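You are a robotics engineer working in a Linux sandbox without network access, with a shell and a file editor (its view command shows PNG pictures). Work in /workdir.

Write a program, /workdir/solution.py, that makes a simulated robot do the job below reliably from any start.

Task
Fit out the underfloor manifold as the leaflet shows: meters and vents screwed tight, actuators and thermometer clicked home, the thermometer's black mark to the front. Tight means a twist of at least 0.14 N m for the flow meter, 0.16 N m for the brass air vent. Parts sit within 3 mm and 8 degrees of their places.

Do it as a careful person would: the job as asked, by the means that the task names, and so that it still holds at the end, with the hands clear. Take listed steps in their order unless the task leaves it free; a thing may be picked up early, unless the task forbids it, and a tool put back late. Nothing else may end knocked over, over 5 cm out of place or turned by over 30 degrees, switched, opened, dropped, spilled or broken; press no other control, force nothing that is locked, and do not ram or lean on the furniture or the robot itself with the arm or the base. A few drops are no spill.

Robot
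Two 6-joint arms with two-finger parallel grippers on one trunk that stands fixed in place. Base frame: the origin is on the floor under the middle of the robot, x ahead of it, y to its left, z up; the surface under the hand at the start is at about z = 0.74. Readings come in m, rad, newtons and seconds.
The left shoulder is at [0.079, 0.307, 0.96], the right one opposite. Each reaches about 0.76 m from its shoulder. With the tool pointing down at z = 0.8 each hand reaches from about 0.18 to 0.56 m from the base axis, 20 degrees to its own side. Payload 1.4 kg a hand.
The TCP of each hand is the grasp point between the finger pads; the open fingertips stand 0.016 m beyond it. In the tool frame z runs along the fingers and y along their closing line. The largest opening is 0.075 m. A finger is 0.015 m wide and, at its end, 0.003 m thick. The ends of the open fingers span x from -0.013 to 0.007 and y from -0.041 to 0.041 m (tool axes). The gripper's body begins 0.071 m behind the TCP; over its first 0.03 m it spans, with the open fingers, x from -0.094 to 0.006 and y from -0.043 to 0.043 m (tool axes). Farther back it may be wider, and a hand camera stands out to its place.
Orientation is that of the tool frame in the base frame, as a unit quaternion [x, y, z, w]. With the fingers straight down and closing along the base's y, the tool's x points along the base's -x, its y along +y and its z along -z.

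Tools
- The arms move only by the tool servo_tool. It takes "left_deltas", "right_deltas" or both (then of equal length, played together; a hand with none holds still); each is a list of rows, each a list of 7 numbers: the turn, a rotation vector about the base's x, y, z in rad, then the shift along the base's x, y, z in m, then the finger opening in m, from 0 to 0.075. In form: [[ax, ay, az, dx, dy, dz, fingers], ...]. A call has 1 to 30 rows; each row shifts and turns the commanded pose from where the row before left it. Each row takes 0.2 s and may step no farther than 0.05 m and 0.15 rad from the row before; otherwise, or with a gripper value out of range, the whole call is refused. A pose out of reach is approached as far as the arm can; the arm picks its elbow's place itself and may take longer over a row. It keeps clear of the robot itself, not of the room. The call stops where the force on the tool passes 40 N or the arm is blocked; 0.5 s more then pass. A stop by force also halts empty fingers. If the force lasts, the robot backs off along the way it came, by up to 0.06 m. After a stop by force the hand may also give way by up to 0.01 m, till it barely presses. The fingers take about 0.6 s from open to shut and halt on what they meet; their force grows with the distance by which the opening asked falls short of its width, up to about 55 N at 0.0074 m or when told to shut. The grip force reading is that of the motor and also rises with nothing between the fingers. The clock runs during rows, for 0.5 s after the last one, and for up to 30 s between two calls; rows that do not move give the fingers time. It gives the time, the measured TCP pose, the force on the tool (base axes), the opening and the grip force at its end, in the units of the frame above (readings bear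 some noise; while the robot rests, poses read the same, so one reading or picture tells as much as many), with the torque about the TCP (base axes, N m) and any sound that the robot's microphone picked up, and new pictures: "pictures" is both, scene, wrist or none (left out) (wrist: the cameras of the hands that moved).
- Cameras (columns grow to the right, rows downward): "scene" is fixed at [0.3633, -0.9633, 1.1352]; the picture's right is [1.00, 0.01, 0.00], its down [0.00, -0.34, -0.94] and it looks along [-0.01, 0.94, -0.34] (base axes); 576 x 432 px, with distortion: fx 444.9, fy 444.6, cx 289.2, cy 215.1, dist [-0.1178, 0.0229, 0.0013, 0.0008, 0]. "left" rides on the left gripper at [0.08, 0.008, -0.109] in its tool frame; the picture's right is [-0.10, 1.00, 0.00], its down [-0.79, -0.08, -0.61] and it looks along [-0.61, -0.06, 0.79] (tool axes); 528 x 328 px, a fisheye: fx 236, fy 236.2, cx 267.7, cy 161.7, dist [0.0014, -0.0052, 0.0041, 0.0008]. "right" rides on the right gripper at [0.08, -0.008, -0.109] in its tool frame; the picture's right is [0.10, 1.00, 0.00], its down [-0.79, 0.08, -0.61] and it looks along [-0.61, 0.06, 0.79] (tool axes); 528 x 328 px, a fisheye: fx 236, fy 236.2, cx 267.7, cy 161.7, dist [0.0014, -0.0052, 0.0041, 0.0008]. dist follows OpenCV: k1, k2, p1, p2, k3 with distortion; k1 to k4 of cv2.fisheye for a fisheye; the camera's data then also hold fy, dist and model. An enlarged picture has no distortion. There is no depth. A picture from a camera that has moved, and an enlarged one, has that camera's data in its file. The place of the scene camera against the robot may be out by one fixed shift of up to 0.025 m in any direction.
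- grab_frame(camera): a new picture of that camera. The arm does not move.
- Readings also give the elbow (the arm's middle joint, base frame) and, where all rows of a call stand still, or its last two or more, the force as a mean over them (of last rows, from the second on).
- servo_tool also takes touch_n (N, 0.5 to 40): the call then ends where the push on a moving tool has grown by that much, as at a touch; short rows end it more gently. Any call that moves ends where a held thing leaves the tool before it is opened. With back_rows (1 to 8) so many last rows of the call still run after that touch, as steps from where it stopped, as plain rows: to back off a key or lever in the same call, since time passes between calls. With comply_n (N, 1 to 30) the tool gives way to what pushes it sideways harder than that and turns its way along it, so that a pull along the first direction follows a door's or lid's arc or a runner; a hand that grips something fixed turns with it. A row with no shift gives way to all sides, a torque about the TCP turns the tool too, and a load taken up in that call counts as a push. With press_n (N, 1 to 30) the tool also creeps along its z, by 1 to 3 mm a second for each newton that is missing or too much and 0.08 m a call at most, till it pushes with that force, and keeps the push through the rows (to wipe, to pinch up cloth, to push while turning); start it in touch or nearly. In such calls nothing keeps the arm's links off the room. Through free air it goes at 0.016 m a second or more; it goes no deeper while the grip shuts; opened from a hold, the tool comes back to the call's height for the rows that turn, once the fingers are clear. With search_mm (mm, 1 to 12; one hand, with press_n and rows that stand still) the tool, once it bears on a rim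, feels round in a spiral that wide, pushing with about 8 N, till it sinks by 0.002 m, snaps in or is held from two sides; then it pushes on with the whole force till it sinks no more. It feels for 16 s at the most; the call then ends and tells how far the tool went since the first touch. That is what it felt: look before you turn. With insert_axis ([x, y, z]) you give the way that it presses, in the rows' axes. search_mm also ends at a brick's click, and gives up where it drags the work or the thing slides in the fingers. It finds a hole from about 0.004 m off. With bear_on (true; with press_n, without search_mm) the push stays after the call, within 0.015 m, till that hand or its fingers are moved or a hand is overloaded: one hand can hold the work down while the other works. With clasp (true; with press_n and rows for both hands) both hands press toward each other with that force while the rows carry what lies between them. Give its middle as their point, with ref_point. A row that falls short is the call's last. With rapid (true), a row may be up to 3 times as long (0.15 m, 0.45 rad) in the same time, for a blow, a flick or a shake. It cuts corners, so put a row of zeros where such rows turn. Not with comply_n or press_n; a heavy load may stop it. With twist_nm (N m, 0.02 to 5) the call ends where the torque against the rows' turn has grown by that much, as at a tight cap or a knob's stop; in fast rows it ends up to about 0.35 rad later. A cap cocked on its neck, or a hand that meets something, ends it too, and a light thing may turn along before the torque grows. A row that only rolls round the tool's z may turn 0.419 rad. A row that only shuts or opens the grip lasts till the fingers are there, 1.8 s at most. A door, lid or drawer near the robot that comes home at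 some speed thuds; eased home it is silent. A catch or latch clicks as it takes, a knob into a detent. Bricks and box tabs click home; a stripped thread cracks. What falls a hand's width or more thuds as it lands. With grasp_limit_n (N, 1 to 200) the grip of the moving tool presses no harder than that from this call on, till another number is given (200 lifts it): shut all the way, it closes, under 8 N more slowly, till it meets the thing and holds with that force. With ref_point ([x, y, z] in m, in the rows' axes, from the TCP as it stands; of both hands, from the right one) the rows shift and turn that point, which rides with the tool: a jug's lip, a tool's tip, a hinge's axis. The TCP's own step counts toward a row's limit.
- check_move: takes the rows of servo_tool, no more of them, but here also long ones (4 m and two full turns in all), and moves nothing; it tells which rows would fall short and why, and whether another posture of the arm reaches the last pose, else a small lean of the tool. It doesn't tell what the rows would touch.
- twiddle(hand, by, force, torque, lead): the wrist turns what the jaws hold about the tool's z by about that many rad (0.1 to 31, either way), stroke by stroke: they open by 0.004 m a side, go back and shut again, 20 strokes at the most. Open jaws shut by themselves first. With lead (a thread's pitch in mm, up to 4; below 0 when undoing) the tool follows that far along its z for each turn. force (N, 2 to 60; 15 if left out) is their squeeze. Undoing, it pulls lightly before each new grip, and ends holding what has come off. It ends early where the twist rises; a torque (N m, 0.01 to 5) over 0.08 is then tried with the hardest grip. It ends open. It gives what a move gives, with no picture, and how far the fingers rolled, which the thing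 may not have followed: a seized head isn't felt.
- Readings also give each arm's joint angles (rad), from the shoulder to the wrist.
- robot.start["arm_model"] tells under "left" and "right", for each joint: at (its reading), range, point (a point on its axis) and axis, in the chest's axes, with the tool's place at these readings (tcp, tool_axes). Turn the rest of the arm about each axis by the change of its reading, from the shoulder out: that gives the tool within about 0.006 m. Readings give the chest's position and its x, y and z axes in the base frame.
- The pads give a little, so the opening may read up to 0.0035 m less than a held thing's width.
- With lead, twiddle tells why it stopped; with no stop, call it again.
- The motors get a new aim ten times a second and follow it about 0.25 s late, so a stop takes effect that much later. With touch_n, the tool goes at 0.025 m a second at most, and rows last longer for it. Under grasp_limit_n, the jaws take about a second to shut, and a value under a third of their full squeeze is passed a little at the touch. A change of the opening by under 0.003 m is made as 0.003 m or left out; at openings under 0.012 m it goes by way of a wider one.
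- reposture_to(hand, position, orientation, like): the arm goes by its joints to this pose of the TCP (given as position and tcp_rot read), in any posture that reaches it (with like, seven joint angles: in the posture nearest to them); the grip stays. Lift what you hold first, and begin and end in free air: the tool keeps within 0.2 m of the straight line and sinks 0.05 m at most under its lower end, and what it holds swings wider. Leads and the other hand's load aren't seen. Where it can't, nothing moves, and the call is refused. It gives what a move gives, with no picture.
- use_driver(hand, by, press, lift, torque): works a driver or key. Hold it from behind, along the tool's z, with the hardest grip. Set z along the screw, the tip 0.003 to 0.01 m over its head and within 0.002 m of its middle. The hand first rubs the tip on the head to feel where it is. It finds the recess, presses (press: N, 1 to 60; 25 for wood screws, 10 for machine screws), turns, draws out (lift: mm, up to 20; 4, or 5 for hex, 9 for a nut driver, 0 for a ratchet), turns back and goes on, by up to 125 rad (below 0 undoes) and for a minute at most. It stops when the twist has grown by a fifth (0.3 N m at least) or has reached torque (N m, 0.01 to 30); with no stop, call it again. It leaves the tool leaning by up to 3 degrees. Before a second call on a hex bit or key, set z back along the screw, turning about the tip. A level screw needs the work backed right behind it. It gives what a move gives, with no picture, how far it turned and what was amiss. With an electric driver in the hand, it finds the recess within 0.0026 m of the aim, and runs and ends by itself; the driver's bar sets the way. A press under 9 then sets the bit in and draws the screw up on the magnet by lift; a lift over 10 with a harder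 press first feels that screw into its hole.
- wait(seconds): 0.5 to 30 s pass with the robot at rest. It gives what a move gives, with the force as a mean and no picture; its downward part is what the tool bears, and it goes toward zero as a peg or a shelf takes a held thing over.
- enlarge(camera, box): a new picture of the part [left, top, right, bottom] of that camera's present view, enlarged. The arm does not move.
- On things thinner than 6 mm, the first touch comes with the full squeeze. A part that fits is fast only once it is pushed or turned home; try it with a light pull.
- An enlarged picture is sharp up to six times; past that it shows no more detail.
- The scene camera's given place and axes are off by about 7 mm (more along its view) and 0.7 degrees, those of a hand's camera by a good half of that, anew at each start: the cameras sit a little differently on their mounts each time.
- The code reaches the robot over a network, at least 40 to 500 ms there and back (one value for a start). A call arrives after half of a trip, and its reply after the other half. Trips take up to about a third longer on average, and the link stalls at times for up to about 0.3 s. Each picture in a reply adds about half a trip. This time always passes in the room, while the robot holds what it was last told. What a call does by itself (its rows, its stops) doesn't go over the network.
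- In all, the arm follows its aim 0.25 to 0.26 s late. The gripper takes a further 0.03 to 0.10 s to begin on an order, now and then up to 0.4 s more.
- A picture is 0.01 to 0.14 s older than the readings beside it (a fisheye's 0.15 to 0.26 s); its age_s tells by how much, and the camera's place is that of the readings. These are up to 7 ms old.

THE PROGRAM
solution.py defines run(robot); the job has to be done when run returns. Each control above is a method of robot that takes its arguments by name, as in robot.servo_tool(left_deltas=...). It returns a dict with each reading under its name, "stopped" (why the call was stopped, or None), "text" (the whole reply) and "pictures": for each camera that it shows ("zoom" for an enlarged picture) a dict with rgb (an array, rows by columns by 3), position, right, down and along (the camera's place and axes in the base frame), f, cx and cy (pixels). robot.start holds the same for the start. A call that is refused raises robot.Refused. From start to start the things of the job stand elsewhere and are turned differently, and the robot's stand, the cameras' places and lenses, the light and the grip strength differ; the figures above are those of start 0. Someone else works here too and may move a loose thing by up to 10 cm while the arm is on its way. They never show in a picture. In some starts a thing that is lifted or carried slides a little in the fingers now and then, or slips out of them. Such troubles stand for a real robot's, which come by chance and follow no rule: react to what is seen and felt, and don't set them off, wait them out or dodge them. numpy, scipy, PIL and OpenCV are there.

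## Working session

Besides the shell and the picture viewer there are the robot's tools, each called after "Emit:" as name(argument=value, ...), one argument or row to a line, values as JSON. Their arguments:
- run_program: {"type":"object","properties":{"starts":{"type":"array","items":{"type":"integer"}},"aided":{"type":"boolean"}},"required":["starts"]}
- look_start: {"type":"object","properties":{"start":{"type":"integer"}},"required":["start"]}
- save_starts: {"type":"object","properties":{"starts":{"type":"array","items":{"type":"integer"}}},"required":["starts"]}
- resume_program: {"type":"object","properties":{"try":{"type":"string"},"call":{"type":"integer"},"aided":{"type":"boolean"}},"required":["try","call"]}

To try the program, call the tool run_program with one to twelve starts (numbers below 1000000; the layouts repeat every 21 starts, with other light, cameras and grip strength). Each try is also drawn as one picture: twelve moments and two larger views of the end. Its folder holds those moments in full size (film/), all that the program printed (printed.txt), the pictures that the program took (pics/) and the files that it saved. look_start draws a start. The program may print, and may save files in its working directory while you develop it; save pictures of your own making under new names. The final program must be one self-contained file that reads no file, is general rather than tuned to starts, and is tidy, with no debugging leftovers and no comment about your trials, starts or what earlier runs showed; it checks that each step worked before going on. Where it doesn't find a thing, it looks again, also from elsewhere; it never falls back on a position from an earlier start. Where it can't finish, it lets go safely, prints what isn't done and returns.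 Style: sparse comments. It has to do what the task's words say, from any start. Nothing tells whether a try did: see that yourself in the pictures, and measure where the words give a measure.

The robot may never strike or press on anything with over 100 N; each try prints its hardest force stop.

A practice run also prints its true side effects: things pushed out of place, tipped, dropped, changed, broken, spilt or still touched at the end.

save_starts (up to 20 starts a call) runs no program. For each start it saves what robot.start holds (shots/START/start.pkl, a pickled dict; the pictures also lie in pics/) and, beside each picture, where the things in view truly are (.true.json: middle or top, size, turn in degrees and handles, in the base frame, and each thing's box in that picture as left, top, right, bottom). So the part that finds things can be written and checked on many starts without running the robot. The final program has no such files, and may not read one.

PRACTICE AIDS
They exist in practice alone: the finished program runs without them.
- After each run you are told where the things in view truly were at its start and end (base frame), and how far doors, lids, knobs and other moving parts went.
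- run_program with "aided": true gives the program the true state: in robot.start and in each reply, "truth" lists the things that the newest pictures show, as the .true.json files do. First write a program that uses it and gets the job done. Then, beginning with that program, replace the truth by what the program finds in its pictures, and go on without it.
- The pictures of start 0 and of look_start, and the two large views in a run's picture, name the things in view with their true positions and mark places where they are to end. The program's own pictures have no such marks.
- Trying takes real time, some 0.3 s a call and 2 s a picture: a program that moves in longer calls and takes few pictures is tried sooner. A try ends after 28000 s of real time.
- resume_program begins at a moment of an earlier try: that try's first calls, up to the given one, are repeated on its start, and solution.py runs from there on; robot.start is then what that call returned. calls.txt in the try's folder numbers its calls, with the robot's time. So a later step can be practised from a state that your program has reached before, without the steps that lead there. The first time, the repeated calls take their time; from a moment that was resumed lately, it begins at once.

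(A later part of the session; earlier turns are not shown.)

```bash
cd /workdir && ls -la . src dev runs && wc -l src/* dev/*
```

```text
.:
total 44
drwxr-xr-x  8 agent agent 4096 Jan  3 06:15 .
drwxr-xr-x 22 root  root  4096 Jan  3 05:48 ..
drwxr-xr-x  2 agent agent 4096 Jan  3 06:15 dev
drwxr-xr-x  2 agent agent 4096 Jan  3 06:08 pics
drwxr-xr-x  8 agent agent 4096 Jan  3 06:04 runs
drwxr-xr-x 22 agent agent 4096 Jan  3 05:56 shots
-rw-r--r--  1 agent agent 7760 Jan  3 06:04 solution.py
drwxr-xr-x  2 agent agent 4096 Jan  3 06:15 src
drwxr-xr-x  3 agent agent 4096 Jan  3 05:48 start0

dev:
total 875964
drwxr-xr-x 2 agent agent      4096 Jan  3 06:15 .
drwxr-xr-x 8 agent agent      4096 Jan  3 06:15 ..
-rw-r--r-- 1 agent agent 462926314 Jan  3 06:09 V.pkl
-rw-r--r-- 1 agent agent 433994403 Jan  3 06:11 V2.pkl
-rw-r--r-- 1 agent agent      4646 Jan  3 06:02 base0.py
-rw-r--r-- 1 agent agent      3114 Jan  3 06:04 e1.py
-rw-r--r-- 1 agent agent      2894 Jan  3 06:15 hooks.py
-rw-r--r-- 1 agent agent      1323 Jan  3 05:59 kin0.py
-rw-r--r-- 1 agent agent       256 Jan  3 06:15 ld.py
-rw-r--r-- 1 agent agent       837 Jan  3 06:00 mont.py
-rw-r--r-- 1 agent agent      1558 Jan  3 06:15 t.py
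-rw-r--r-- 1 agent agent       221 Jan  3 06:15 tail.py
-rw-r--r-- 1 agent agent      7512 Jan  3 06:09 trk.py

runs:
total 32
drwxr-xr-x 8 agent agent 4096 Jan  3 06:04 .
drwxr-xr-x 8 agent agent 4096 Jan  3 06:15 ..
drwxr-xr-x 3 agent agent 4096 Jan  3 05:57 002_start4
drwxr-xr-x 4 agent agent 4096 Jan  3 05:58 003_start4
drwxr-xr-x 4 agent agent 4096 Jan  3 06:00 004_start0
drwxr-xr-x 4 agent agent 4096 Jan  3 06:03 005_start0
drwxr-xr-x 4 agent agent 4096 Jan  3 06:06 006_start17
drwxr-xr-x 4 agent agent 4096 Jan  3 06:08 006_start8

src:
total 56
drwxr-xr-x 2 agent agent  4096 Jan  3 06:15 .
drwxr-xr-x 8 agent agent  4096 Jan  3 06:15 ..
-rw-r--r-- 1 agent agent  4240 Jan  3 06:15 10_geometry.py
-rw-r--r-- 1 agent agent 10870 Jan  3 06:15 20_shapes.py
-rw-r--r-- 1 agent agent  8231 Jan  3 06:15 30_vision.py
-rw-r--r-- 1 agent agent  4392 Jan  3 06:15 40_calibration.py
-rw-r--r-- 1 agent agent  5624 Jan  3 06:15 50_arm.py
      137 src/10_geometry.py
      267 src/20_shapes.py
      160 src/30_vision.py
       97 src/40_calibration.py
      126 src/50_arm.py
  1354548 dev/V.pkl
  1270413 dev/V2.pkl
       79 dev/base0.py
       49 dev/e1.py
       56 dev/hooks.py
       27 dev/kin0.py
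        6 dev/ld.py
       18 dev/mont.py
       25 dev/t.py
        6 dev/tail.py
      111 dev/trk.py
  2626125 total
```

```bash
cd /workdir && cat src/10_geometry.py src/20_shapes.py
```

```text
"""Fits out the underfloor manifold: meters, vents, collars, thermometer, rings, actuators."""
import itertools
from dataclasses import dataclass

import cv2
import numpy as np
from scipy.spatial.transform import Rotation

MM = 0.001
DEG = np.pi / 180
TABLE = 0.74
X, Y, Z = np.eye(3)


# ---------------------------------------------------------------- poses

def rot(vector):
    return Rotation.from_rotvec(vector).as_matrix()


def unrot(matrix):
    return Rotation.from_matrix(matrix).as_rotvec()


def about(axis, angle):
    return rot(np.multiply.outer(angle, axis))


def norm(v):
    return np.linalg.norm(v, axis=-1)


def unit(v):
    return v / np.maximum(norm(v), 1e-12)[..., None]


def wrap(angle):
    return (angle + np.pi) % (2 * np.pi) - np.pi


def heading(v):
    return np.arctan2(v[..., 1], v[..., 0])


def pose(p=(0, 0, 0), R=np.eye(3)):
    p = np.asarray(p, float)
    T = np.zeros(np.broadcast_shapes(p.shape[:-1], R.shape[:-2]) + (4, 4))
    T[..., :3, :3], T[..., :3, 3], T[..., 3, 3] = R, p, 1
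    return T


def inv(T):
    return np.linalg.inv(T)


def carry(T, points):
    """Points given in the frame T (or in each of many), in the outer frame."""
    points = np.asarray(points, float)
    if points.ndim == 1:
        return T[..., :3, :3] @ points + T[..., :3, 3]
    return points @ np.swapaxes(T[..., :3, :3], -1, -2) + T[..., None, :3, 3]


def shifted(T, by):
    return pose(T[..., :3, 3] + by, T[..., :3, :3])


def swung(T, vector, centre):
    R = rot(vector)
    return pose(centre - R @ centre, R) @ T


def nudged(T, twist):
    return pose(T[..., :3, 3] + twist[..., 3:], rot(twist[..., :3]) @ T[..., :3, :3])


def twist_between(A, B):
    return np.r_[unrot(B[:3, :3] @ A[:3, :3].T), B[:3, 3] - A[:3, 3]]


def line(A, B, step, turn=0.13):
    twist = twist_between(A, B)
    n = max(1, int(np.ceil(max(norm(twist[:3]) / turn, norm(twist[3:]) / step))))
    return nudged(A, np.outer(np.arange(1, n + 1) / n, twist))


def grid(*axes):
    return np.stack(np.meshgrid(*axes, indexing="ij"), -1).reshape(-1, len(axes))


def span(half, step):
    n = int(round(half / step))
    return np.arange(-n, n + 1) * step


def attitude(yaw, lean):
    """Tool axes with a level closing line, the fingers leaning from straight down toward yaw."""
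    return about(Z, yaw) @ about(Y, np.pi - lean)


# ---------------------------------------------------------------- arm kinematics

JOINT_LOW = np.array([-2.5, -1.535, 0.035, -1.535, -1.535, -2.059])
JOINT_HIGH = np.array([2.5, 2.059, 3.054, 1.535, 1.535, 2.059])
UPPER_ARM, FOREARM, ELBOW_BEND = 0.264, np.hypot(0.245, 0.06), np.arctan2(0.06, 0.245)
LINKS = np.array([[0.02, 0, 0], [0, 0, UPPER_ARM], [-0.06, 0, 0.245], [0, 0, 0.074], [0, 0, 0], [0.044, 0, 0.1663]])
JOINT_AXES = np.array([Z, Y, Y, Y, -X, Z])


def forward(base, q):
    """The tool's pose, and a point and the axis of each joint."""
    p, R, points, axes = base + np.zeros(q.shape[:-1] + (3,)), np.eye(3), [], []
    for i in range(6):
        R = R @ about(JOINT_AXES[i], q[..., i])
        points.append(p)
        axes.append(R @ JOINT_AXES[i])
        p = p + R @ LINKS[i]
    return pose(p, R), np.stack(points, -2), np.stack(axes, -2)


def inverse(base, T):
    """Joint angles for tool poses, and about how many metres are left to the arm's limits."""
    wrist = carry(T, -LINKS[5]) - base
    swing = heading(wrist)
    R = about(Z, -swing) @ T[..., :3, :3]
    pitch = np.arctan2(R[..., 0, 2], R[..., 2, 2]) % (2 * np.pi)
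    side = np.arcsin(np.clip(R[..., 1, 2], -1, 1))
    out = norm(wrist[..., :2]) - LINKS[0, 0] - LINKS[3, 2] * np.sin(pitch)
    up = wrist[..., 2] - LINKS[3, 2] * np.cos(pitch)
    length = np.hypot(out, up)
    bend = np.arccos(np.clip((length ** 2 - UPPER_ARM ** 2 - FOREARM ** 2) / (2 * UPPER_ARM * FOREARM), -1, 1))
    shoulder = np.arctan2(out, up) - np.arctan2(FOREARM * np.sin(bend), UPPER_ARM + FOREARM * np.cos(bend))
    elbow = bend + ELBOW_BEND
    roll = heading((about(X, side) @ about(Y, -pitch) @ R)[..., 0])
    q = np.stack([swing, shoulder, elbow, pitch - shoulder - elbow, side, roll], -1)
    room = np.minimum(q - JOINT_LOW, JOINT_HIGH - q).min(-1)
    return q, np.minimum(UPPER_ARM + FOREARM - length, 0.1 * room)


# ---------------------------------------------------------------- shapes (measures in mm)

class Shape:
    """Solids for hiding and collision, edges for fitting, and coloured surface points."""

    def __init__(self, name):
        self.name = name
        self.cylinders, self.boxes, self.barrels = np.zeros((0, 5)), np.zeros((0, 6)), np.zeros((0, 4))
        self.edges, self.skin, self.tints = np.zeros((0, 7)), np.zeros((0, 3)), np.zeros(0, str)

    def ring(self, r, z, x=0, y=0, stripe=False, count=None):
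        count = count or max(24, int(3 * r))
        a = np.arange(count) * 2 * np.pi / count
        out, along = np.c_[np.cos(a), np.sin(a), 0 * a], np.c_[-np.sin(a), np.cos(a), 0 * a]
        self.edges = np.r_[self.edges, np.c_[(r * out + (x, y, z)) * MM, along * r * a[1] * MM, 0 * a + stripe]]

    def outline(self, corners, step=8, closed=True):
        corners = np.array(corners, float)
        for a, b in zip(corners, np.roll(corners, -1, 0)[:None if closed else -1]):
            n = max(2, int(norm(b - a) / step))
            points = a + np.outer((np.arange(n) + 0.5) / n, b - a)
            self.edges = np.r_[self.edges, np.c_[points * MM, np.tile((b - a) / n * MM, (n, 1)), np.zeros(n)]]

    def rectangle(self, x0, x1, y0, y1, z, step=8):
        self.outline([(x0, y0, z), (x1, y0, z), (x1, y1, z), (x0, y1, z)], step)

    def paint(self, tint, points):
        self.skin, self.tints = np.r_[self.skin, np.array(points) * MM], np.r_[self.tints, [tint] * len(points)]

    def paint_round(self, tint, r, z, x=0, y=0, count=12):
        a = np.arange(count) * 2 * np.pi / count
        self.paint(tint, np.c_[x + r * np.cos(a), y + r * np.sin(a), z + 0 * a])

    def cylinder(self, r, z0, z1, x=0, y=0, sides=0):
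        self.cylinders = np.r_[self.cylinders, [np.array([x, y, z0, z1, r]) * MM]]
        for z in np.linspace(z0 + 1.2, z1 - 1.2, sides):
            self.barrels = np.r_[self.barrels, [np.array([x, y, z, r]) * MM]]

    def box(self, x0, x1, y0, y1, z0, z1):
        self.boxes = np.r_[self.boxes, [np.array([x0, y0, z0, x1, y1, z1]) * MM]]

    def finish(self):
        c = self.cylinders
        self.low = np.r_[self.boxes[:, :3], np.c_[c[:, :2] - c[:, 4:], c[:, 2]]].min(0)
        self.high = np.r_[self.boxes[:, 3:], np.c_[c[:, :2] + c[:, 4:], c[:, 3]]].max(0)
        self.middle, self.size = (self.low + self.high) / 2, norm(self.high - self.low) / 2
        self.radius, self.height = self.high[0], self.high[2]
        return self

    def edges_from(self, eye):
        """Rows of point, tangent step and stripe flag, with the outlines of round sides as seen from eye."""
        b, rows = self.barrels, [self.edges]
        to_eye = eye[:2] - b[:, :2]
        for side in (1, -1):
            a = heading(to_eye) + side * np.arccos(np.minimum(1, b[:, 3] / norm(to_eye)))
            points = b[:, :3] + b[:, 3:] * np.c_[np.cos(a), np.sin(a), 0 * a]
            rows.append(np.c_[points, np.tile([0, 0, 2 * MM, 0], (len(b), 1))])
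        return np.vstack(rows)

    def hides(self, points, eye, grow):
        o, d = points[:, None], (eye - points)[:, None] + 1e-12
        a, b = (self.boxes[:, :3] - grow - o) / d, (self.boxes[:, 3:] + grow - o) / d
        hidden = (np.maximum(np.minimum(a, b).max(2), 0) < np.minimum(np.maximum(a, b).min(2), 1)).any(1)
        c = self.cylinders
        off = o[..., :2] - c[:, :2]
        square, mixed = (d[..., :2] ** 2).sum(2), (off * d[..., :2]).sum(2)
        root = np.sqrt(np.maximum(mixed ** 2 - square * ((off ** 2).sum(2) - (c[:, 4] + grow) ** 2), 0))
        a, b = (c[:, 2] - grow - o[..., 2]) / d[..., 2], (c[:, 3] + grow - o[..., 2]) / d[..., 2]
        enter = np.maximum(np.maximum((-mixed - root) / square, np.minimum(a, b)), 0)
        leave = np.minimum(np.minimum((-mixed + root) / square, np.maximum(a, b)), 1)
        return hidden | (enter < leave).any(1)

    def distance(self, points):
        best = np.full(len(points), np.inf)
        for b in self.boxes:
            over = np.maximum(b[:3] - points, points - b[3:])
            best = np.minimum(best, norm(np.maximum(over, 0)) + np.minimum(over.max(1), 0))
        for x, y, z0, z1, r in self.cylinders:
            out, over = np.hypot(points[:, 0] - x, points[:, 1] - y) - r, np.maximum(z0 - points[:, 2], points[:, 2] - z1)
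            best = np.minimum(best, np.hypot(np.maximum(out, 0), np.maximum(over, 0)) + np.minimum(np.maximum(out, over), 0))
        return best


LOOPS = (-82.5, -27.5, 27.5, 82.5)


def manifold_shape():
    s = Shape("manifold")

    def port(x, y, foot, top, r, bore):
        for radius, z in ((r - 0.2, top - 0.6), (bore, top - 0.6), (r - 0.35, foot)):
            s.ring(radius, z, x, y, count=24)
        s.cylinder(r - 0.35, foot, top - 0.6, x, y, sides=3)
        s.paint_round("brass", r - 2, top, x, y, 3)

    for x in LOOPS:
        port(x, 48, 97, 107, 12, 6.5)
        s.ring(10.4, 99.6, x, -48, count=24)
        s.cylinder(10.35, 81, 99.6, x, -48, sides=5)
        s.cylinder(16, 72, 81, x, -48)
        s.cylinder(1.5, 99, 103, x, -48)
        s.paint_round("brass", 6, 101, x, -48, 4)
        s.paint("white", [(x - 27.5, 48, 97), (x + 29, -48, 72)])
    port(-138, 48, 97, 117, 8, 3.4)
    s.box(-210, 210, -95, 95, 0, 14.2)
    s.rectangle(-210, 210, -95, 95, 14.3)
    s.rectangle(-85.2, 85.2, -89.9, -75.8, 14.3)
    s.paint("white", [(x, -83, 14.5) for x in (-80, 20, 80)] + [(x, -48, 72) for x in (-150, -130, -110)])
    s.paint("brown", grid((-190, -160, 150, 170, 195), (-82, 0, 82), [14.5]))
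    for x in (-115, 115):
        s.rectangle(x - 12, x + 12, -88, 88, 17)
    for y, top, tint in ((48, 97, "red"), (-48, 72, "blue")):
        port(146.1, y, top, top + 10, 14, 8.1)
        s.box(-203, 178, y - 17, y + 17, top - 34, top)
        s.box(-188, -177, y - 20, y + 20, top + 4, top + 23)
        s.paint(tint, [(-182.5, y + dy, top + 23) for dy in (-12, 0, 12)])
        for x in (-115, 115):
            s.box(x - 11, x + 11, y - 19, y + 19, 17, top - 30)
        for x in LOOPS:
            s.cylinder(10, top - 52, top - 30, x, y)
    return s.finish()


def rack_shape():
    s = Shape("rack")
    s.box(-85, 85, -105, 105, 0, 20)
    s.rectangle(-85, 85, -105, 105, 20)
    return s.finish()


def meter_shape():
    s = Shape("flow meter")
    s.cylinder(6, 0, 6)
    s.cylinder(11.8, 6, 21.5, sides=6)
    s.cylinder(7.4, 22, 61.5, sides=14)
    s.cylinder(4.5, 61, 66)
    s.ring(11.8, 6.3)
    s.ring(11.6, 21.5)
    s.ring(7.4, 22)
    for z in (30, 37, 44, 51, 58):
        s.ring(7.55, z, stripe=True)
    s.paint_round("brass", 12, 14)
    s.paint_round("white", 7.5, 55)
    return s.finish()


def vent_shape():
    s = Shape("air vent")
    s.cylinder(7.5, 0, 6)
    s.cylinder(10.5, 6, 16)
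    s.cylinder(14.9, 16, 50, sides=12)
    s.cylinder(5, 50, 60, sides=4)
    s.ring(14.9, 16)
    s.ring(14.9, 49.5)
    s.ring(5, 50)
    s.ring(4.8, 59.8)
    s.paint_round("brass", 15, 25)
    s.paint_round("brass", 15, 40)
    return s.finish()


def thermometer_shape():
    s = Shape("thermometer")
    s.cylinder(3, 0, 20, sides=6)
    s.cylinder(19.9, 20, 32.5, sides=5)
    s.ring(19.9, 20)
    s.ring(19.9, 32)
    s.rectangle(-5, 5, -12, -8, 33, step=1)
    for r in (14.5, 17.3):
        s.outline([(r * np.cos(a), r * np.sin(a), 33) for a in np.linspace(-25, 205, 24) * DEG], closed=False)
    s.paint_round("white", 6, 33)
    s.paint("red", [(15.9 * np.cos(a), 15.9 * np.sin(a), 33) for a in np.array([-10, 30, 70]) * DEG])
    s.paint("blue", [(-15.9 * np.cos(a), 15.9 * np.sin(a), 33) for a in np.array([-10, 30, 70]) * DEG])
    return s.finish()


def sleeve_shape(name, tint, r, bore, height):
    s = Shape(name)
    s.cylinder(r, 0, height, sides=6)
    for z in (0.3, height - 0.3):
        s.ring(r, z)
        s.ring(bore, z)
    for radius, z in (((r + bore) / 2, 0), (r, height / 2), ((r + bore) / 2, height)):
        s.paint_round(tint, radius, z)
    return s.finish()


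def actuator_shape():
    s = Shape("actuator")
    s.cylinder(19.5, 0, 42, sides=14)
    s.cylinder(11, 42, 51)
    s.ring(19.9, 0.3)
    s.ring(11, 0.3)
    s.ring(19.9, 12, stripe=True)
    s.ring(19, 42)
    s.ring(11, 46)
    s.ring(11, 50.7)
    for r, z in ((15, 0), (20, 5), (20, 22), (20, 35), (15, 45)):
        s.paint_round("white", r, z)
    s.paint_round("blue", 6, 51)
    s.paint_round("blue", 11, 48.5)
    return s.finish()


def stand_shape():
    s = Shape("robot stand")
    s.box(-100, 175, -440, 440, 790, 860)
    return s.finish()


MANIFOLD, RACK, STAND = manifold_shape(), rack_shape(), stand_shape()
METER, VENT, THERMOMETER, ACTUATOR = meter_shape(), vent_shape(), thermometer_shape(), actuator_shape()
COLLAR = sleeve_shape("locking collar", "red", 13.1, 8.1, 18)
RING = sleeve_shape("adapter ring", "grey", 17.5, 11.1, 15)

# Sections of a finger along the tool's z: its back edge and its thickness. Its front is at FINGER_FRONT.
FINGER = np.array([(16, -6, 2.5), (9, -14, 4), (2, -21, 5.5), (-6, -30, 7.5), (-14, -38, 11), (-23, -48, 16),
                   (-33, -61, 22), (-44, -100, 31), (-58, -100, 33)]) * MM
FINGER_FRONT = 6 * MM


def finger_points(gap):
    """Corner points by side, section and corner."""
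    return np.array([[[(x, side * (gap / 2 + y), z) for x, y in
                       ((FINGER_FRONT, 0), (FINGER_FRONT, thick), ((FINGER_FRONT + back) / 2, thick),
                        ((FINGER_FRONT + back) / 2, 0), (back, thick if z < -0.04 else thick / 2), (back, 0))]
                      for z, back, thick in FINGER] for side in (1, -1)])


def fingertip_shape(gap):
    s = Shape("fingertips")
    for side in (1, -1):
        y = gap / MM / 2
        corners = [(6, y + 6.9, -10), (6, y + 2.2, 16), (6, y, 16), (-6, y, 16), (-30, y, -6.5)]
        s.outline(np.array(corners) * (1, side, 1), step=1, closed=False)
    return s


class Body:
    def __init__(self, shape, where):
        self.shape, self.pose = shape, where

    @property
    def middle(self):
        return carry(self.pose, self.shape.middle)

    @property
    def upright(self):
        return self.pose[2, 2] > 0.9

    def hides(self, points, eye, grow):
        to_middle, rays = self.middle - eye, unit(points - eye)
        near = norm(np.cross(rays, to_middle)) < self.shape.size + 3 * MM
        hidden, local = np.zeros(len(points), bool), inv(self.pose)
        if near.any():
            hidden[near] = self.shape.hides(carry(local, points[near]), carry(local, eye), grow)
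        return hidden

    def distance(self, points, within):
        """Distance of points from the body; beyond `within` it is only a lower bound."""
        local = carry(inv(self.pose), points)
        result = np.maximum(self.shape.low - local, local - self.shape.high).max(-1)
        near = result < within
        result[near] = self.shape.distance(local[near])
        return result
```

```bash
cd /workdir && cat src/30_vision.py src/40_calibration.py src/50_arm.py
```

```text
# ---------------------------------------------------------------- pictures and model fitting

class Picture:
    def __init__(self, data, camera):
        self.rgb, self.camera = data["rgb"], camera
        self.f = np.array([data["f"], data.get("fy", data["f"])])
        self.centre = np.array([data["cx"], data["cy"]])
        self.fisheye = np.array(data["dist"]) if data.get("model") == "fisheye" else None
        self.size = np.array(self.rgb.shape[1::-1])
        self.soft = 1.0 if self.fisheye is not None else 1.6
        self.smooth = cv2.GaussianBlur(self.rgb.astype(np.float32), (0, 0), 0.65 * self.soft)
        r, g, b = cv2.split(self.smooth)
        self.channels = cv2.merge([0.3 * r + 0.59 * g + 0.11 * b, (r + g) / 2 - b, r - g])
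        self.blind = np.ones(self.rgb.shape[:2], np.uint8)
        self.blind[4:-4, 4:-4] = 0
        if self.fisheye is not None:
            rows, columns = np.indices(self.blind.shape)
            self.blind[np.hypot(columns - self.centre[0], rows - self.centre[1]) > 1.08 * self.f[0]] = 1
        self.cache = {}

    @property
    def eye(self):
        return self.camera[:3, 3]

    def project(self, points):
        p = (points - self.eye) @ self.camera[:3, :3]
        if self.fisheye is None:
            return p[..., :2] / np.maximum(p[..., 2:], 1e-4) * self.f + self.centre
        r = np.maximum(norm(p[..., :2]), 1e-12)
        angle = np.arctan2(r, p[..., 2])
        bent = angle * np.polyval([*self.fisheye[::-1], 1], angle ** 2)
        return p[..., :2] * (bent / r)[..., None] * self.f + self.centre

    def at(self, image, pixels):
        p = np.clip(np.rint(pixels), 0, self.size - 1).astype(int)
        return image[p[..., 1], p[..., 0]]

    def mask_out(self, points):
        ahead = (points - self.eye) @ self.camera[:3, 2] > 0.01
        if ahead.sum() > 2:
            cv2.fillConvexPoly(self.blind, cv2.convexHull(self.project(points[ahead]).astype(np.int32)), 1)

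    def sees(self, points, others=(), body=None):
        seen = self.at(self.blind, self.project(points)) == 0
        for other in ([body] if body else []) + [o for o in others if o is not body]:
            seen[seen] = ~other.hides(points[seen], self.eye, -0.4 * MM if other is body else 0.8 * MM)
        return seen

    def edge_distances(self):
        """Distance to the nearest edge, for each of eight edge directions."""
        if "edges" not in self.cache:
            gx, gy = (cv2.Sobel(self.channels, cv2.CV_32F, i, 1 - i) for i in (1, 0))
            angle = np.arctan2(2 * (gx * gy).sum(2), (gx * gx - gy * gy).sum(2)) / 2
            size = np.sqrt((gx * gx + gy * gy).sum(2)) * self.soft
            edges = cv2.Canny((size * np.cos(angle)).astype(np.int16), (size * np.sin(angle)).astype(np.int16),
                              35, 70, L2gradient=True) > 0
            self.cache["edges"] = [
                cv2.distanceTransform((~edges | (np.cos(2 * angle - k * np.pi / 4) < 0.68)).astype(np.uint8), cv2.DIST_L2, 3)
                for k in range(8)]
        return self.cache["edges"]

    def closeness(self, blur):
        if blur not in self.cache:
            maps = [np.exp(-0.5 * (d / blur) ** 2) for d in self.edge_distances()]
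            width = int(10 * blur) | 1
            self.cache[blur] = np.array([m - 0.6 * cv2.blur(m, (width, width)) for m in maps]) * (self.blind == 0)
        return self.cache[blur]

    def edge_offsets(self, pixels, normals, stripes, reach):
        """Places and weights of the strongest edges (or dark stripes) along each normal."""
        steps = span(reach + 1, 0.5)
        along = normals[:, ::-1] * (1, -1)
        profile = 0
        for k in (-1, 0, 1):
            p = ((pixels + k * along)[:, None] + steps[:, None] * normals[:, None]).astype(np.float32)
            profile = profile + cv2.remap(self.channels, p[..., 0], p[..., 1], cv2.INTER_CUBIC,
                                          borderMode=cv2.BORDER_REPLICATE) / 3
        strength = norm(np.gradient(profile, 0.5, axis=1))
        grey = np.pad(profile[stripes, :, 0], ((0, 0), (5, 5)), "edge")
        strength[stripes] = (grey[:, :-10] + grey[:, 10:]) / 2 - grey[:, 5:-5]
        a, b, c = strength[:, :-2], strength[:, 1:-1], strength[:, 2:]
        peaks = np.where((b > a) & (b >= c) & (b > 2.5), b, 0)
        places = steps[1:-1] + np.clip(0.25 * (a - c) / np.minimum(a - 2 * b + c, -1e-6), -1, 1)
        best = np.argsort(-peaks, 1)[:, :4]
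        peaks = np.take_along_axis(peaks, best, 1)
        return np.take_along_axis(places, best, 1), peaks / (peaks + 8 / self.soft)


def seen_edges(body, picture, others):
    """Points, tangent steps and stripe flags of the body's edges that the picture should show."""
    rows = body.shape.edges_from(carry(inv(body.pose), picture.eye))
    points = carry(body.pose, rows[:, :3])
    seen = picture.sees(points, others, body)
    return points[seen], rows[seen, 3:6] @ body.pose[:3, :3].T, rows[seen, 6] > 0


def match_scores(body, picture, others, poses, blur, most=150):
    """How well the body's edges lie on the picture's at each of the poses, which are near its own."""
    points, steps, _ = seen_edges(body, picture, others)
    if len(points) < 10:
        return np.zeros(len(poses))
    lengths = np.cumsum(np.minimum(norm(picture.project(points + steps) - picture.project(points)), 3 * blur))
    chosen = np.unique(np.searchsorted(lengths, np.linspace(0, lengths[-1], most, endpoint=False)))
    points, steps = points[chosen], steps[chosen]
    way = np.rint(heading(picture.project(points + 0.1 * steps) - picture.project(points)) / (np.pi / 8) + 4).astype(int) % 8
    p = np.clip(np.rint(picture.project(carry(poses @ inv(body.pose), points))), 0, picture.size - 1).astype(int)
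    return picture.closeness(blur)[way, p[..., 1], p[..., 0]].mean(1)


@dataclass
class Fit:
    pose: np.ndarray
    score: float = 0.0
    count: int = 0
    information: np.ndarray = None
    pull: np.ndarray = None


def edge_terms(body, picture, others, width):
    points, steps, stripes = seen_edges(body, picture, others)
    if len(points) < 3:
        return None
    pixels = picture.project(points)
    slopes = np.stack([picture.project(points + 1e-5 * axis) - pixels for axis in (X, Y, Z)], 2) / 1e-5
    along = (slopes @ steps[..., None])[..., 0]
    normals = unit(along)[:, ::-1] * (1, -1)
    gradient = (normals[:, None] @ slopes)[:, 0]
    places, weights = picture.edge_offsets(pixels, normals, stripes, 2.5 * width)
    jacobian = np.c_[np.cross(points - body.pose[:3, 3], gradient), gradient]
    return jacobian / width, places / width, weights, np.minimum(1, norm(along) / 3)


def fit(body, pictures, others, spread, start=None, widths=(2.5, 1.6, 1.1, 0.8)):
    """Pulls the body's edges onto the pictures'. The columns of spread are the twists by which its pose may be off."""
    trial = Body(body.shape, body.pose if start is None else start)
    others = [o for o in others if o is not body]
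    prior = np.linalg.inv(spread @ spread.T + 1e-10 * np.eye(6))
    for width in widths:
        terms = [t for t in (edge_terms(trial, p, others, width * p.soft) for p in pictures) if t]
        if not terms:
            return Fit(trial.pose)
        J, places, strengths, shares = (np.concatenate(t) for t in zip(*terms))
        off, step, each = twist_between(body.pose, trial.pose), np.zeros(6), np.arange(len(J))
        for _ in range(8):
            misses = places - (J @ step)[:, None]
            weights = strengths * np.exp(-0.5 * misses ** 2)
            best = weights.argmax(1)
            weights = weights[each, best] * shares
            information, pull = (J.T * weights) @ J, (J.T * weights) @ misses[each, best]
            change = np.linalg.solve(information + prior, pull - prior @ (off + step))
            step += change
        trial.pose = nudged(trial.pose, step)
    return Fit(trial.pose, weights.sum() / shares.sum(), int(shares.sum()), information, pull - information @ change)


def leeway(turn=(0, 0, 0), shift=(0, 0, 0), axes=np.eye(3)):
    """A spread for fit, from degrees about and millimetres along the given axes."""
    return np.kron(np.eye(2), axes) * np.r_[np.multiply(turn, DEG), np.multiply(shift, MM)]


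# ---------------------------------------------------------------- self-calibration

class Calibration:
    """Kalman filter over the errors of both arms and their cameras, and the manifold's place on the table."""

    OFFSET, SAG, BASE, MOUNT, PLAY, DRIFT = (slice(*s) for s in ((0, 6), (6, 9), (9, 15), (15, 21), (21, 27), (27, 30)))
    SIGMA = np.r_[[0.02] + [0.035] * 5, 0.001, 0.002, 0.003, 0.003, 0.005, 0.001, [1.5 * MM] * 3, [0.005] * 3, [3.5 * MM] * 3,
                  0.0015, 0.002, 0.003, 0.003, 0.002, 0.002, [0.5 * MM] * 3]
    START = {"left": 0, "right": 30}

    def __init__(self):
        self.state = np.zeros(63)
        self.covariance = np.diag(np.r_[self.SIGMA, self.SIGMA, 0.05, 0.05, 0.2] ** 2)
        for hand in self.START:
            self.of(hand)[self.SAG] = 0.001, 0.003, 0.004

    def of(self, hand):
        return self.state[self.START[hand]:][:30]

    @property
    def manifold(self):
        x, y, yaw = self.state[60:]
        return pose((x, y, TABLE), about(Z, yaw))

    def move_manifold(self, where, shift, turn):
        self.state[60:] = where[0, 3], where[1, 3], heading(where[:3, 0])
        self.covariance[60:, 60:] += np.diag([shift, shift, turn]) ** 2

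    def forget_play(self, hand, change):
        keep = np.ones(63)
        keep[self.START[hand]:][21:30] = np.exp(-np.r_[np.abs(change) / 0.2, [norm(change) / 0.6] * 3])
        fresh = np.r_[self.SIGMA, self.SIGMA, 0, 0, 0] ** 2 * (1 - keep ** 2)
        self.covariance = self.covariance * np.outer(keep, keep) + np.diag(fresh)

    @staticmethod
    def gravity(tool, points, axes):
        masses = [((points[1] + points[2]) / 2, 1.5), ((points[2] + points[3]) / 2, 1.0), (points[4], 0.8),
                  (points[4] + 0.08 * tool[:3, 2], 0.7)]
        lever = np.cross(axes[1], Z)
        return np.array([sum(9.8 * m * (p - points[j]) @ lever for p, m in masses[j - 1:]) for j in (1, 2, 3)])

    def error(self, arm, q):
        """Takes the tool's pose as read at these joint angles to its true pose."""
        s = self.of(arm.name)
        read, points, axes = forward(arm.base, q)
        true_q = q + s[self.OFFSET] + s[self.PLAY] + arm.lash
        true_q[1:4] += s[self.SAG] * self.gravity(read, points, axes)
        true = swung(forward(arm.base, true_q)[0], s[self.BASE][:3], arm.base)
        return shifted(true, s[self.BASE][3:] + s[self.DRIFT]) @ inv(read)

    def mount(self, arm):
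        return nudged(arm.mount, self.of(arm.name)[self.MOUNT])

    def sensitivity(self, arm, point):
        """The twist, at a point, by which all that the hand's camera sees appears off, for each unknown."""
        tool, points, axes = forward(arm.base, arm.q)

        def turns(axes, centres):
            return np.c_[axes, np.cross(axes, point - centres)]

        def shifts(axes):
            return np.c_[0 * axes, axes]

        joints, own = turns(axes, points), arm.tool[:3, :3].T
        A = np.zeros((6, 63))
        A[:, self.START[arm.name]:][:, :30] = -np.vstack([
            joints, joints[1:4] * self.gravity(tool, points, axes)[:, None], turns(np.eye(3), arm.base), shifts(np.eye(3)),
            turns(own, arm.camera[:3, 3]), shifts(own), joints, shifts(np.eye(3))]).T
        return A

    def manifold_sensitivity(self, arm):
        A = self.sensitivity(arm, self.manifold[:3, 3])
        A[[3, 4, 2], [60, 61, 62]] = 1
        return A

    def finger_sensitivity(self, arm):
        used = np.zeros(63)
        used[self.START[arm.name]:][self.MOUNT] = 1
        return self.sensitivity(arm, arm.tool[:3, 3]) * used

    def spread(self, A):
        values, vectors = np.linalg.eigh(A @ self.covariance @ A.T)
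        return vectors * np.sqrt(np.maximum(values, 0))

    def learn(self, arm, result, expected, sensitivity):
        """Takes in a fit of something whose pose should be expected()."""
        in_camera, before, P = inv(arm.camera) @ result.pose, self.state.copy(), self.covariance
        for _ in range(4):
            A = sensitivity(arm)
            off = twist_between(expected(), arm.camera @ in_camera) + A @ (self.state - before)
            gain = P @ A.T @ np.linalg.inv(np.eye(6) + result.information @ A @ P @ A.T)
            self.state = before + gain @ (result.information @ off + result.pull)
            arm.locate()
        P = P - gain @ result.information @ A @ P
        self.covariance = (P + P.T) / 2


# ---------------------------------------------------------------- one arm

class Trouble(Exception):
    """A step did not go as planned."""


class Arm:
    """Moves and looks in true coordinates, as far as the calibration knows them."""

    LASH = np.array([0.001, 0, 0, 0, 0.0024, 0.0022])
    WIDE = 0.075

    def __init__(self, robot, name, calibration):
        self.robot, self.name, self.calibration = robot, name, calibration
        self.side = 1 if name == "left" else -1
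        self.base = np.array([0.06, 0.3 * self.side, 0.96])
        self.lash, self.q, self.opening = np.zeros(6), None, self.WIDE
        self.held, self.grip = None, None
        self.read(robot.start)
        self.aim = self.reading
        self.lens = robot.start["pictures"][name]
        axes = np.array([self.lens[k] for k in ("right", "down", "along")]).T
        self.mount = inv(self.reading) @ pose(self.lens["position"], rot(unrot(axes)))

    def read(self, reply):
        angles = reply[self.name + "_joint angles"]
        q = np.array([-self.side * angles[0], angles[1], angles[3], angles[4],
                      self.side * (angles[5] - np.pi / 2), -self.side * angles[6]])
        if self.q is not None:
            change = np.where(np.abs(q - self.q) > 0.0015, q - self.q, 0)
            self.lash = np.clip(self.lash - change, -self.LASH, self.LASH)
            self.calibration.forget_play(self.name, change)
        self.q, self.reply = q, reply
        self.reading = pose(reply[self.name + "_position"], forward(self.base, q)[0][:3, :3])
        self.gap = reply[self.name + "_finger_gap"]
        self.force = np.array(reply.get(self.name + "_mean force", reply[self.name + "_contact_force"]))
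        self.torque = np.array(reply[self.name + "_torque"])
        self.locate()

    def locate(self):
        self.tool = self.calibration.error(self, self.q) @ self.reading
        if self.held:
            self.held.pose = self.tool @ self.grip

    @property
    def camera(self):
        return self.tool @ self.calibration.mount(self)

    def as_read(self, target):
        wanted = inv(self.calibration.error(self, self.q)) @ target
        for _ in range(2):
            wanted = inv(self.calibration.error(self, inverse(self.base, wanted)[0])) @ target
        return wanted

    def room(self, targets):
        """Metres left to the arm's limits at each of the poses."""
        q, room = inverse(self.base, targets)
        q = q - self.calibration.of(self.name)[Calibration.OFFSET]
        return np.minimum(room, 0.1 * np.minimum(q - JOINT_LOW, JOINT_HIGH - q).min(-1))

    def send(self, rows, **options):
        for first in range(0, len(rows), 30):
            chunk = [[*map(float, row), float(self.opening)] for row in rows[first:first + 30]]
            self.read(self.robot.servo_tool(**{self.name + "_deltas": chunk}, **options))
            for row in chunk:
                self.aim = nudged(self.aim, np.array(row[:6]))
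            if self.reply["stopped"]:
                self.aim = self.reading
                return False
        return True

    def follow(self, targets, rest=0, **options):
        rows, aim = [], self.aim
        for target in targets:
            for step in line(aim, self.as_read(target), 0.048, 0.148):
                rows.append(twist_between(aim, step))
                aim = step
        return self.send(rows + [np.zeros(6)] * rest, **options)

    @property
    def goal(self):
        return self.calibration.error(self, self.q) @ self.aim

    def move(self, target, step=0.02, **options):
        return self.follow(line(self.goal, target, step), **options)

    def settle(self, target, within=0.5 * MM, tries=5, weights=(1, 1, 0.5)):
        """Edges the command on until the tool itself is at the target."""
        for _ in range(tries):
            off = twist_between(self.tool, target)
            if norm(off[3:] * weights) < within and norm(off[:3]) < 0.8 * DEG:
                break
            count = int(max(norm(off[3:]) / 0.01, norm(off[:3]) / 0.05)) + 1
            self.send([0.75 * off / count] * count)
        return norm((target[:3, 3] - self.tool[:3, 3]) * weights)

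    def set_gap(self, opening, **options):
        self.opening = float(np.clip(opening, 0, self.WIDE))
        self.send([np.zeros(6)] * 2, **options)

    def picture(self, data):
        picture = Picture(data, self.camera)
        grow = 1.5 * MM + 2 * np.sqrt(np.diag(self.calibration.covariance)[Calibration.START[self.name]:][18:21].max())
        picture.bare = picture.blind.copy()
        around = grow * np.r_[np.eye(3), -np.eye(3)]
        for finger in finger_points(self.gap):
            for a, b in zip(finger, finger[1:]):
                picture.mask_out(carry(self.tool, (np.r_[a, b][:, None] + around).reshape(-1, 3)))
        picture.mask_out(carry(self.tool, grid((-0.11, 0.008), span(0.075, 0.025), (-0.052, -0.1))))
        return picture

    def look(self):
        return self.picture(self.robot.grab_frame(camera=self.name)["pictures"][self.name])

    def zoom(self, point, radius):
        """An enlarged picture of a ball round the point, or None if that is out of sight."""
        whole = Picture(self.lens, self.camera)
        pixel = whole.project(point)
        if whole.at(whole.blind, pixel):
            return None
        half = np.clip(whole.f[0] * radius / norm(point - whole.eye), 36, 110)
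        pixel = np.clip(pixel, half, whole.size - half)
        box = [int(v) for v in (*(pixel - half), *(pixel + half))]
        return self.picture(self.robot.enlarge(camera=self.name, box=box)["pictures"]["zoom"])
```

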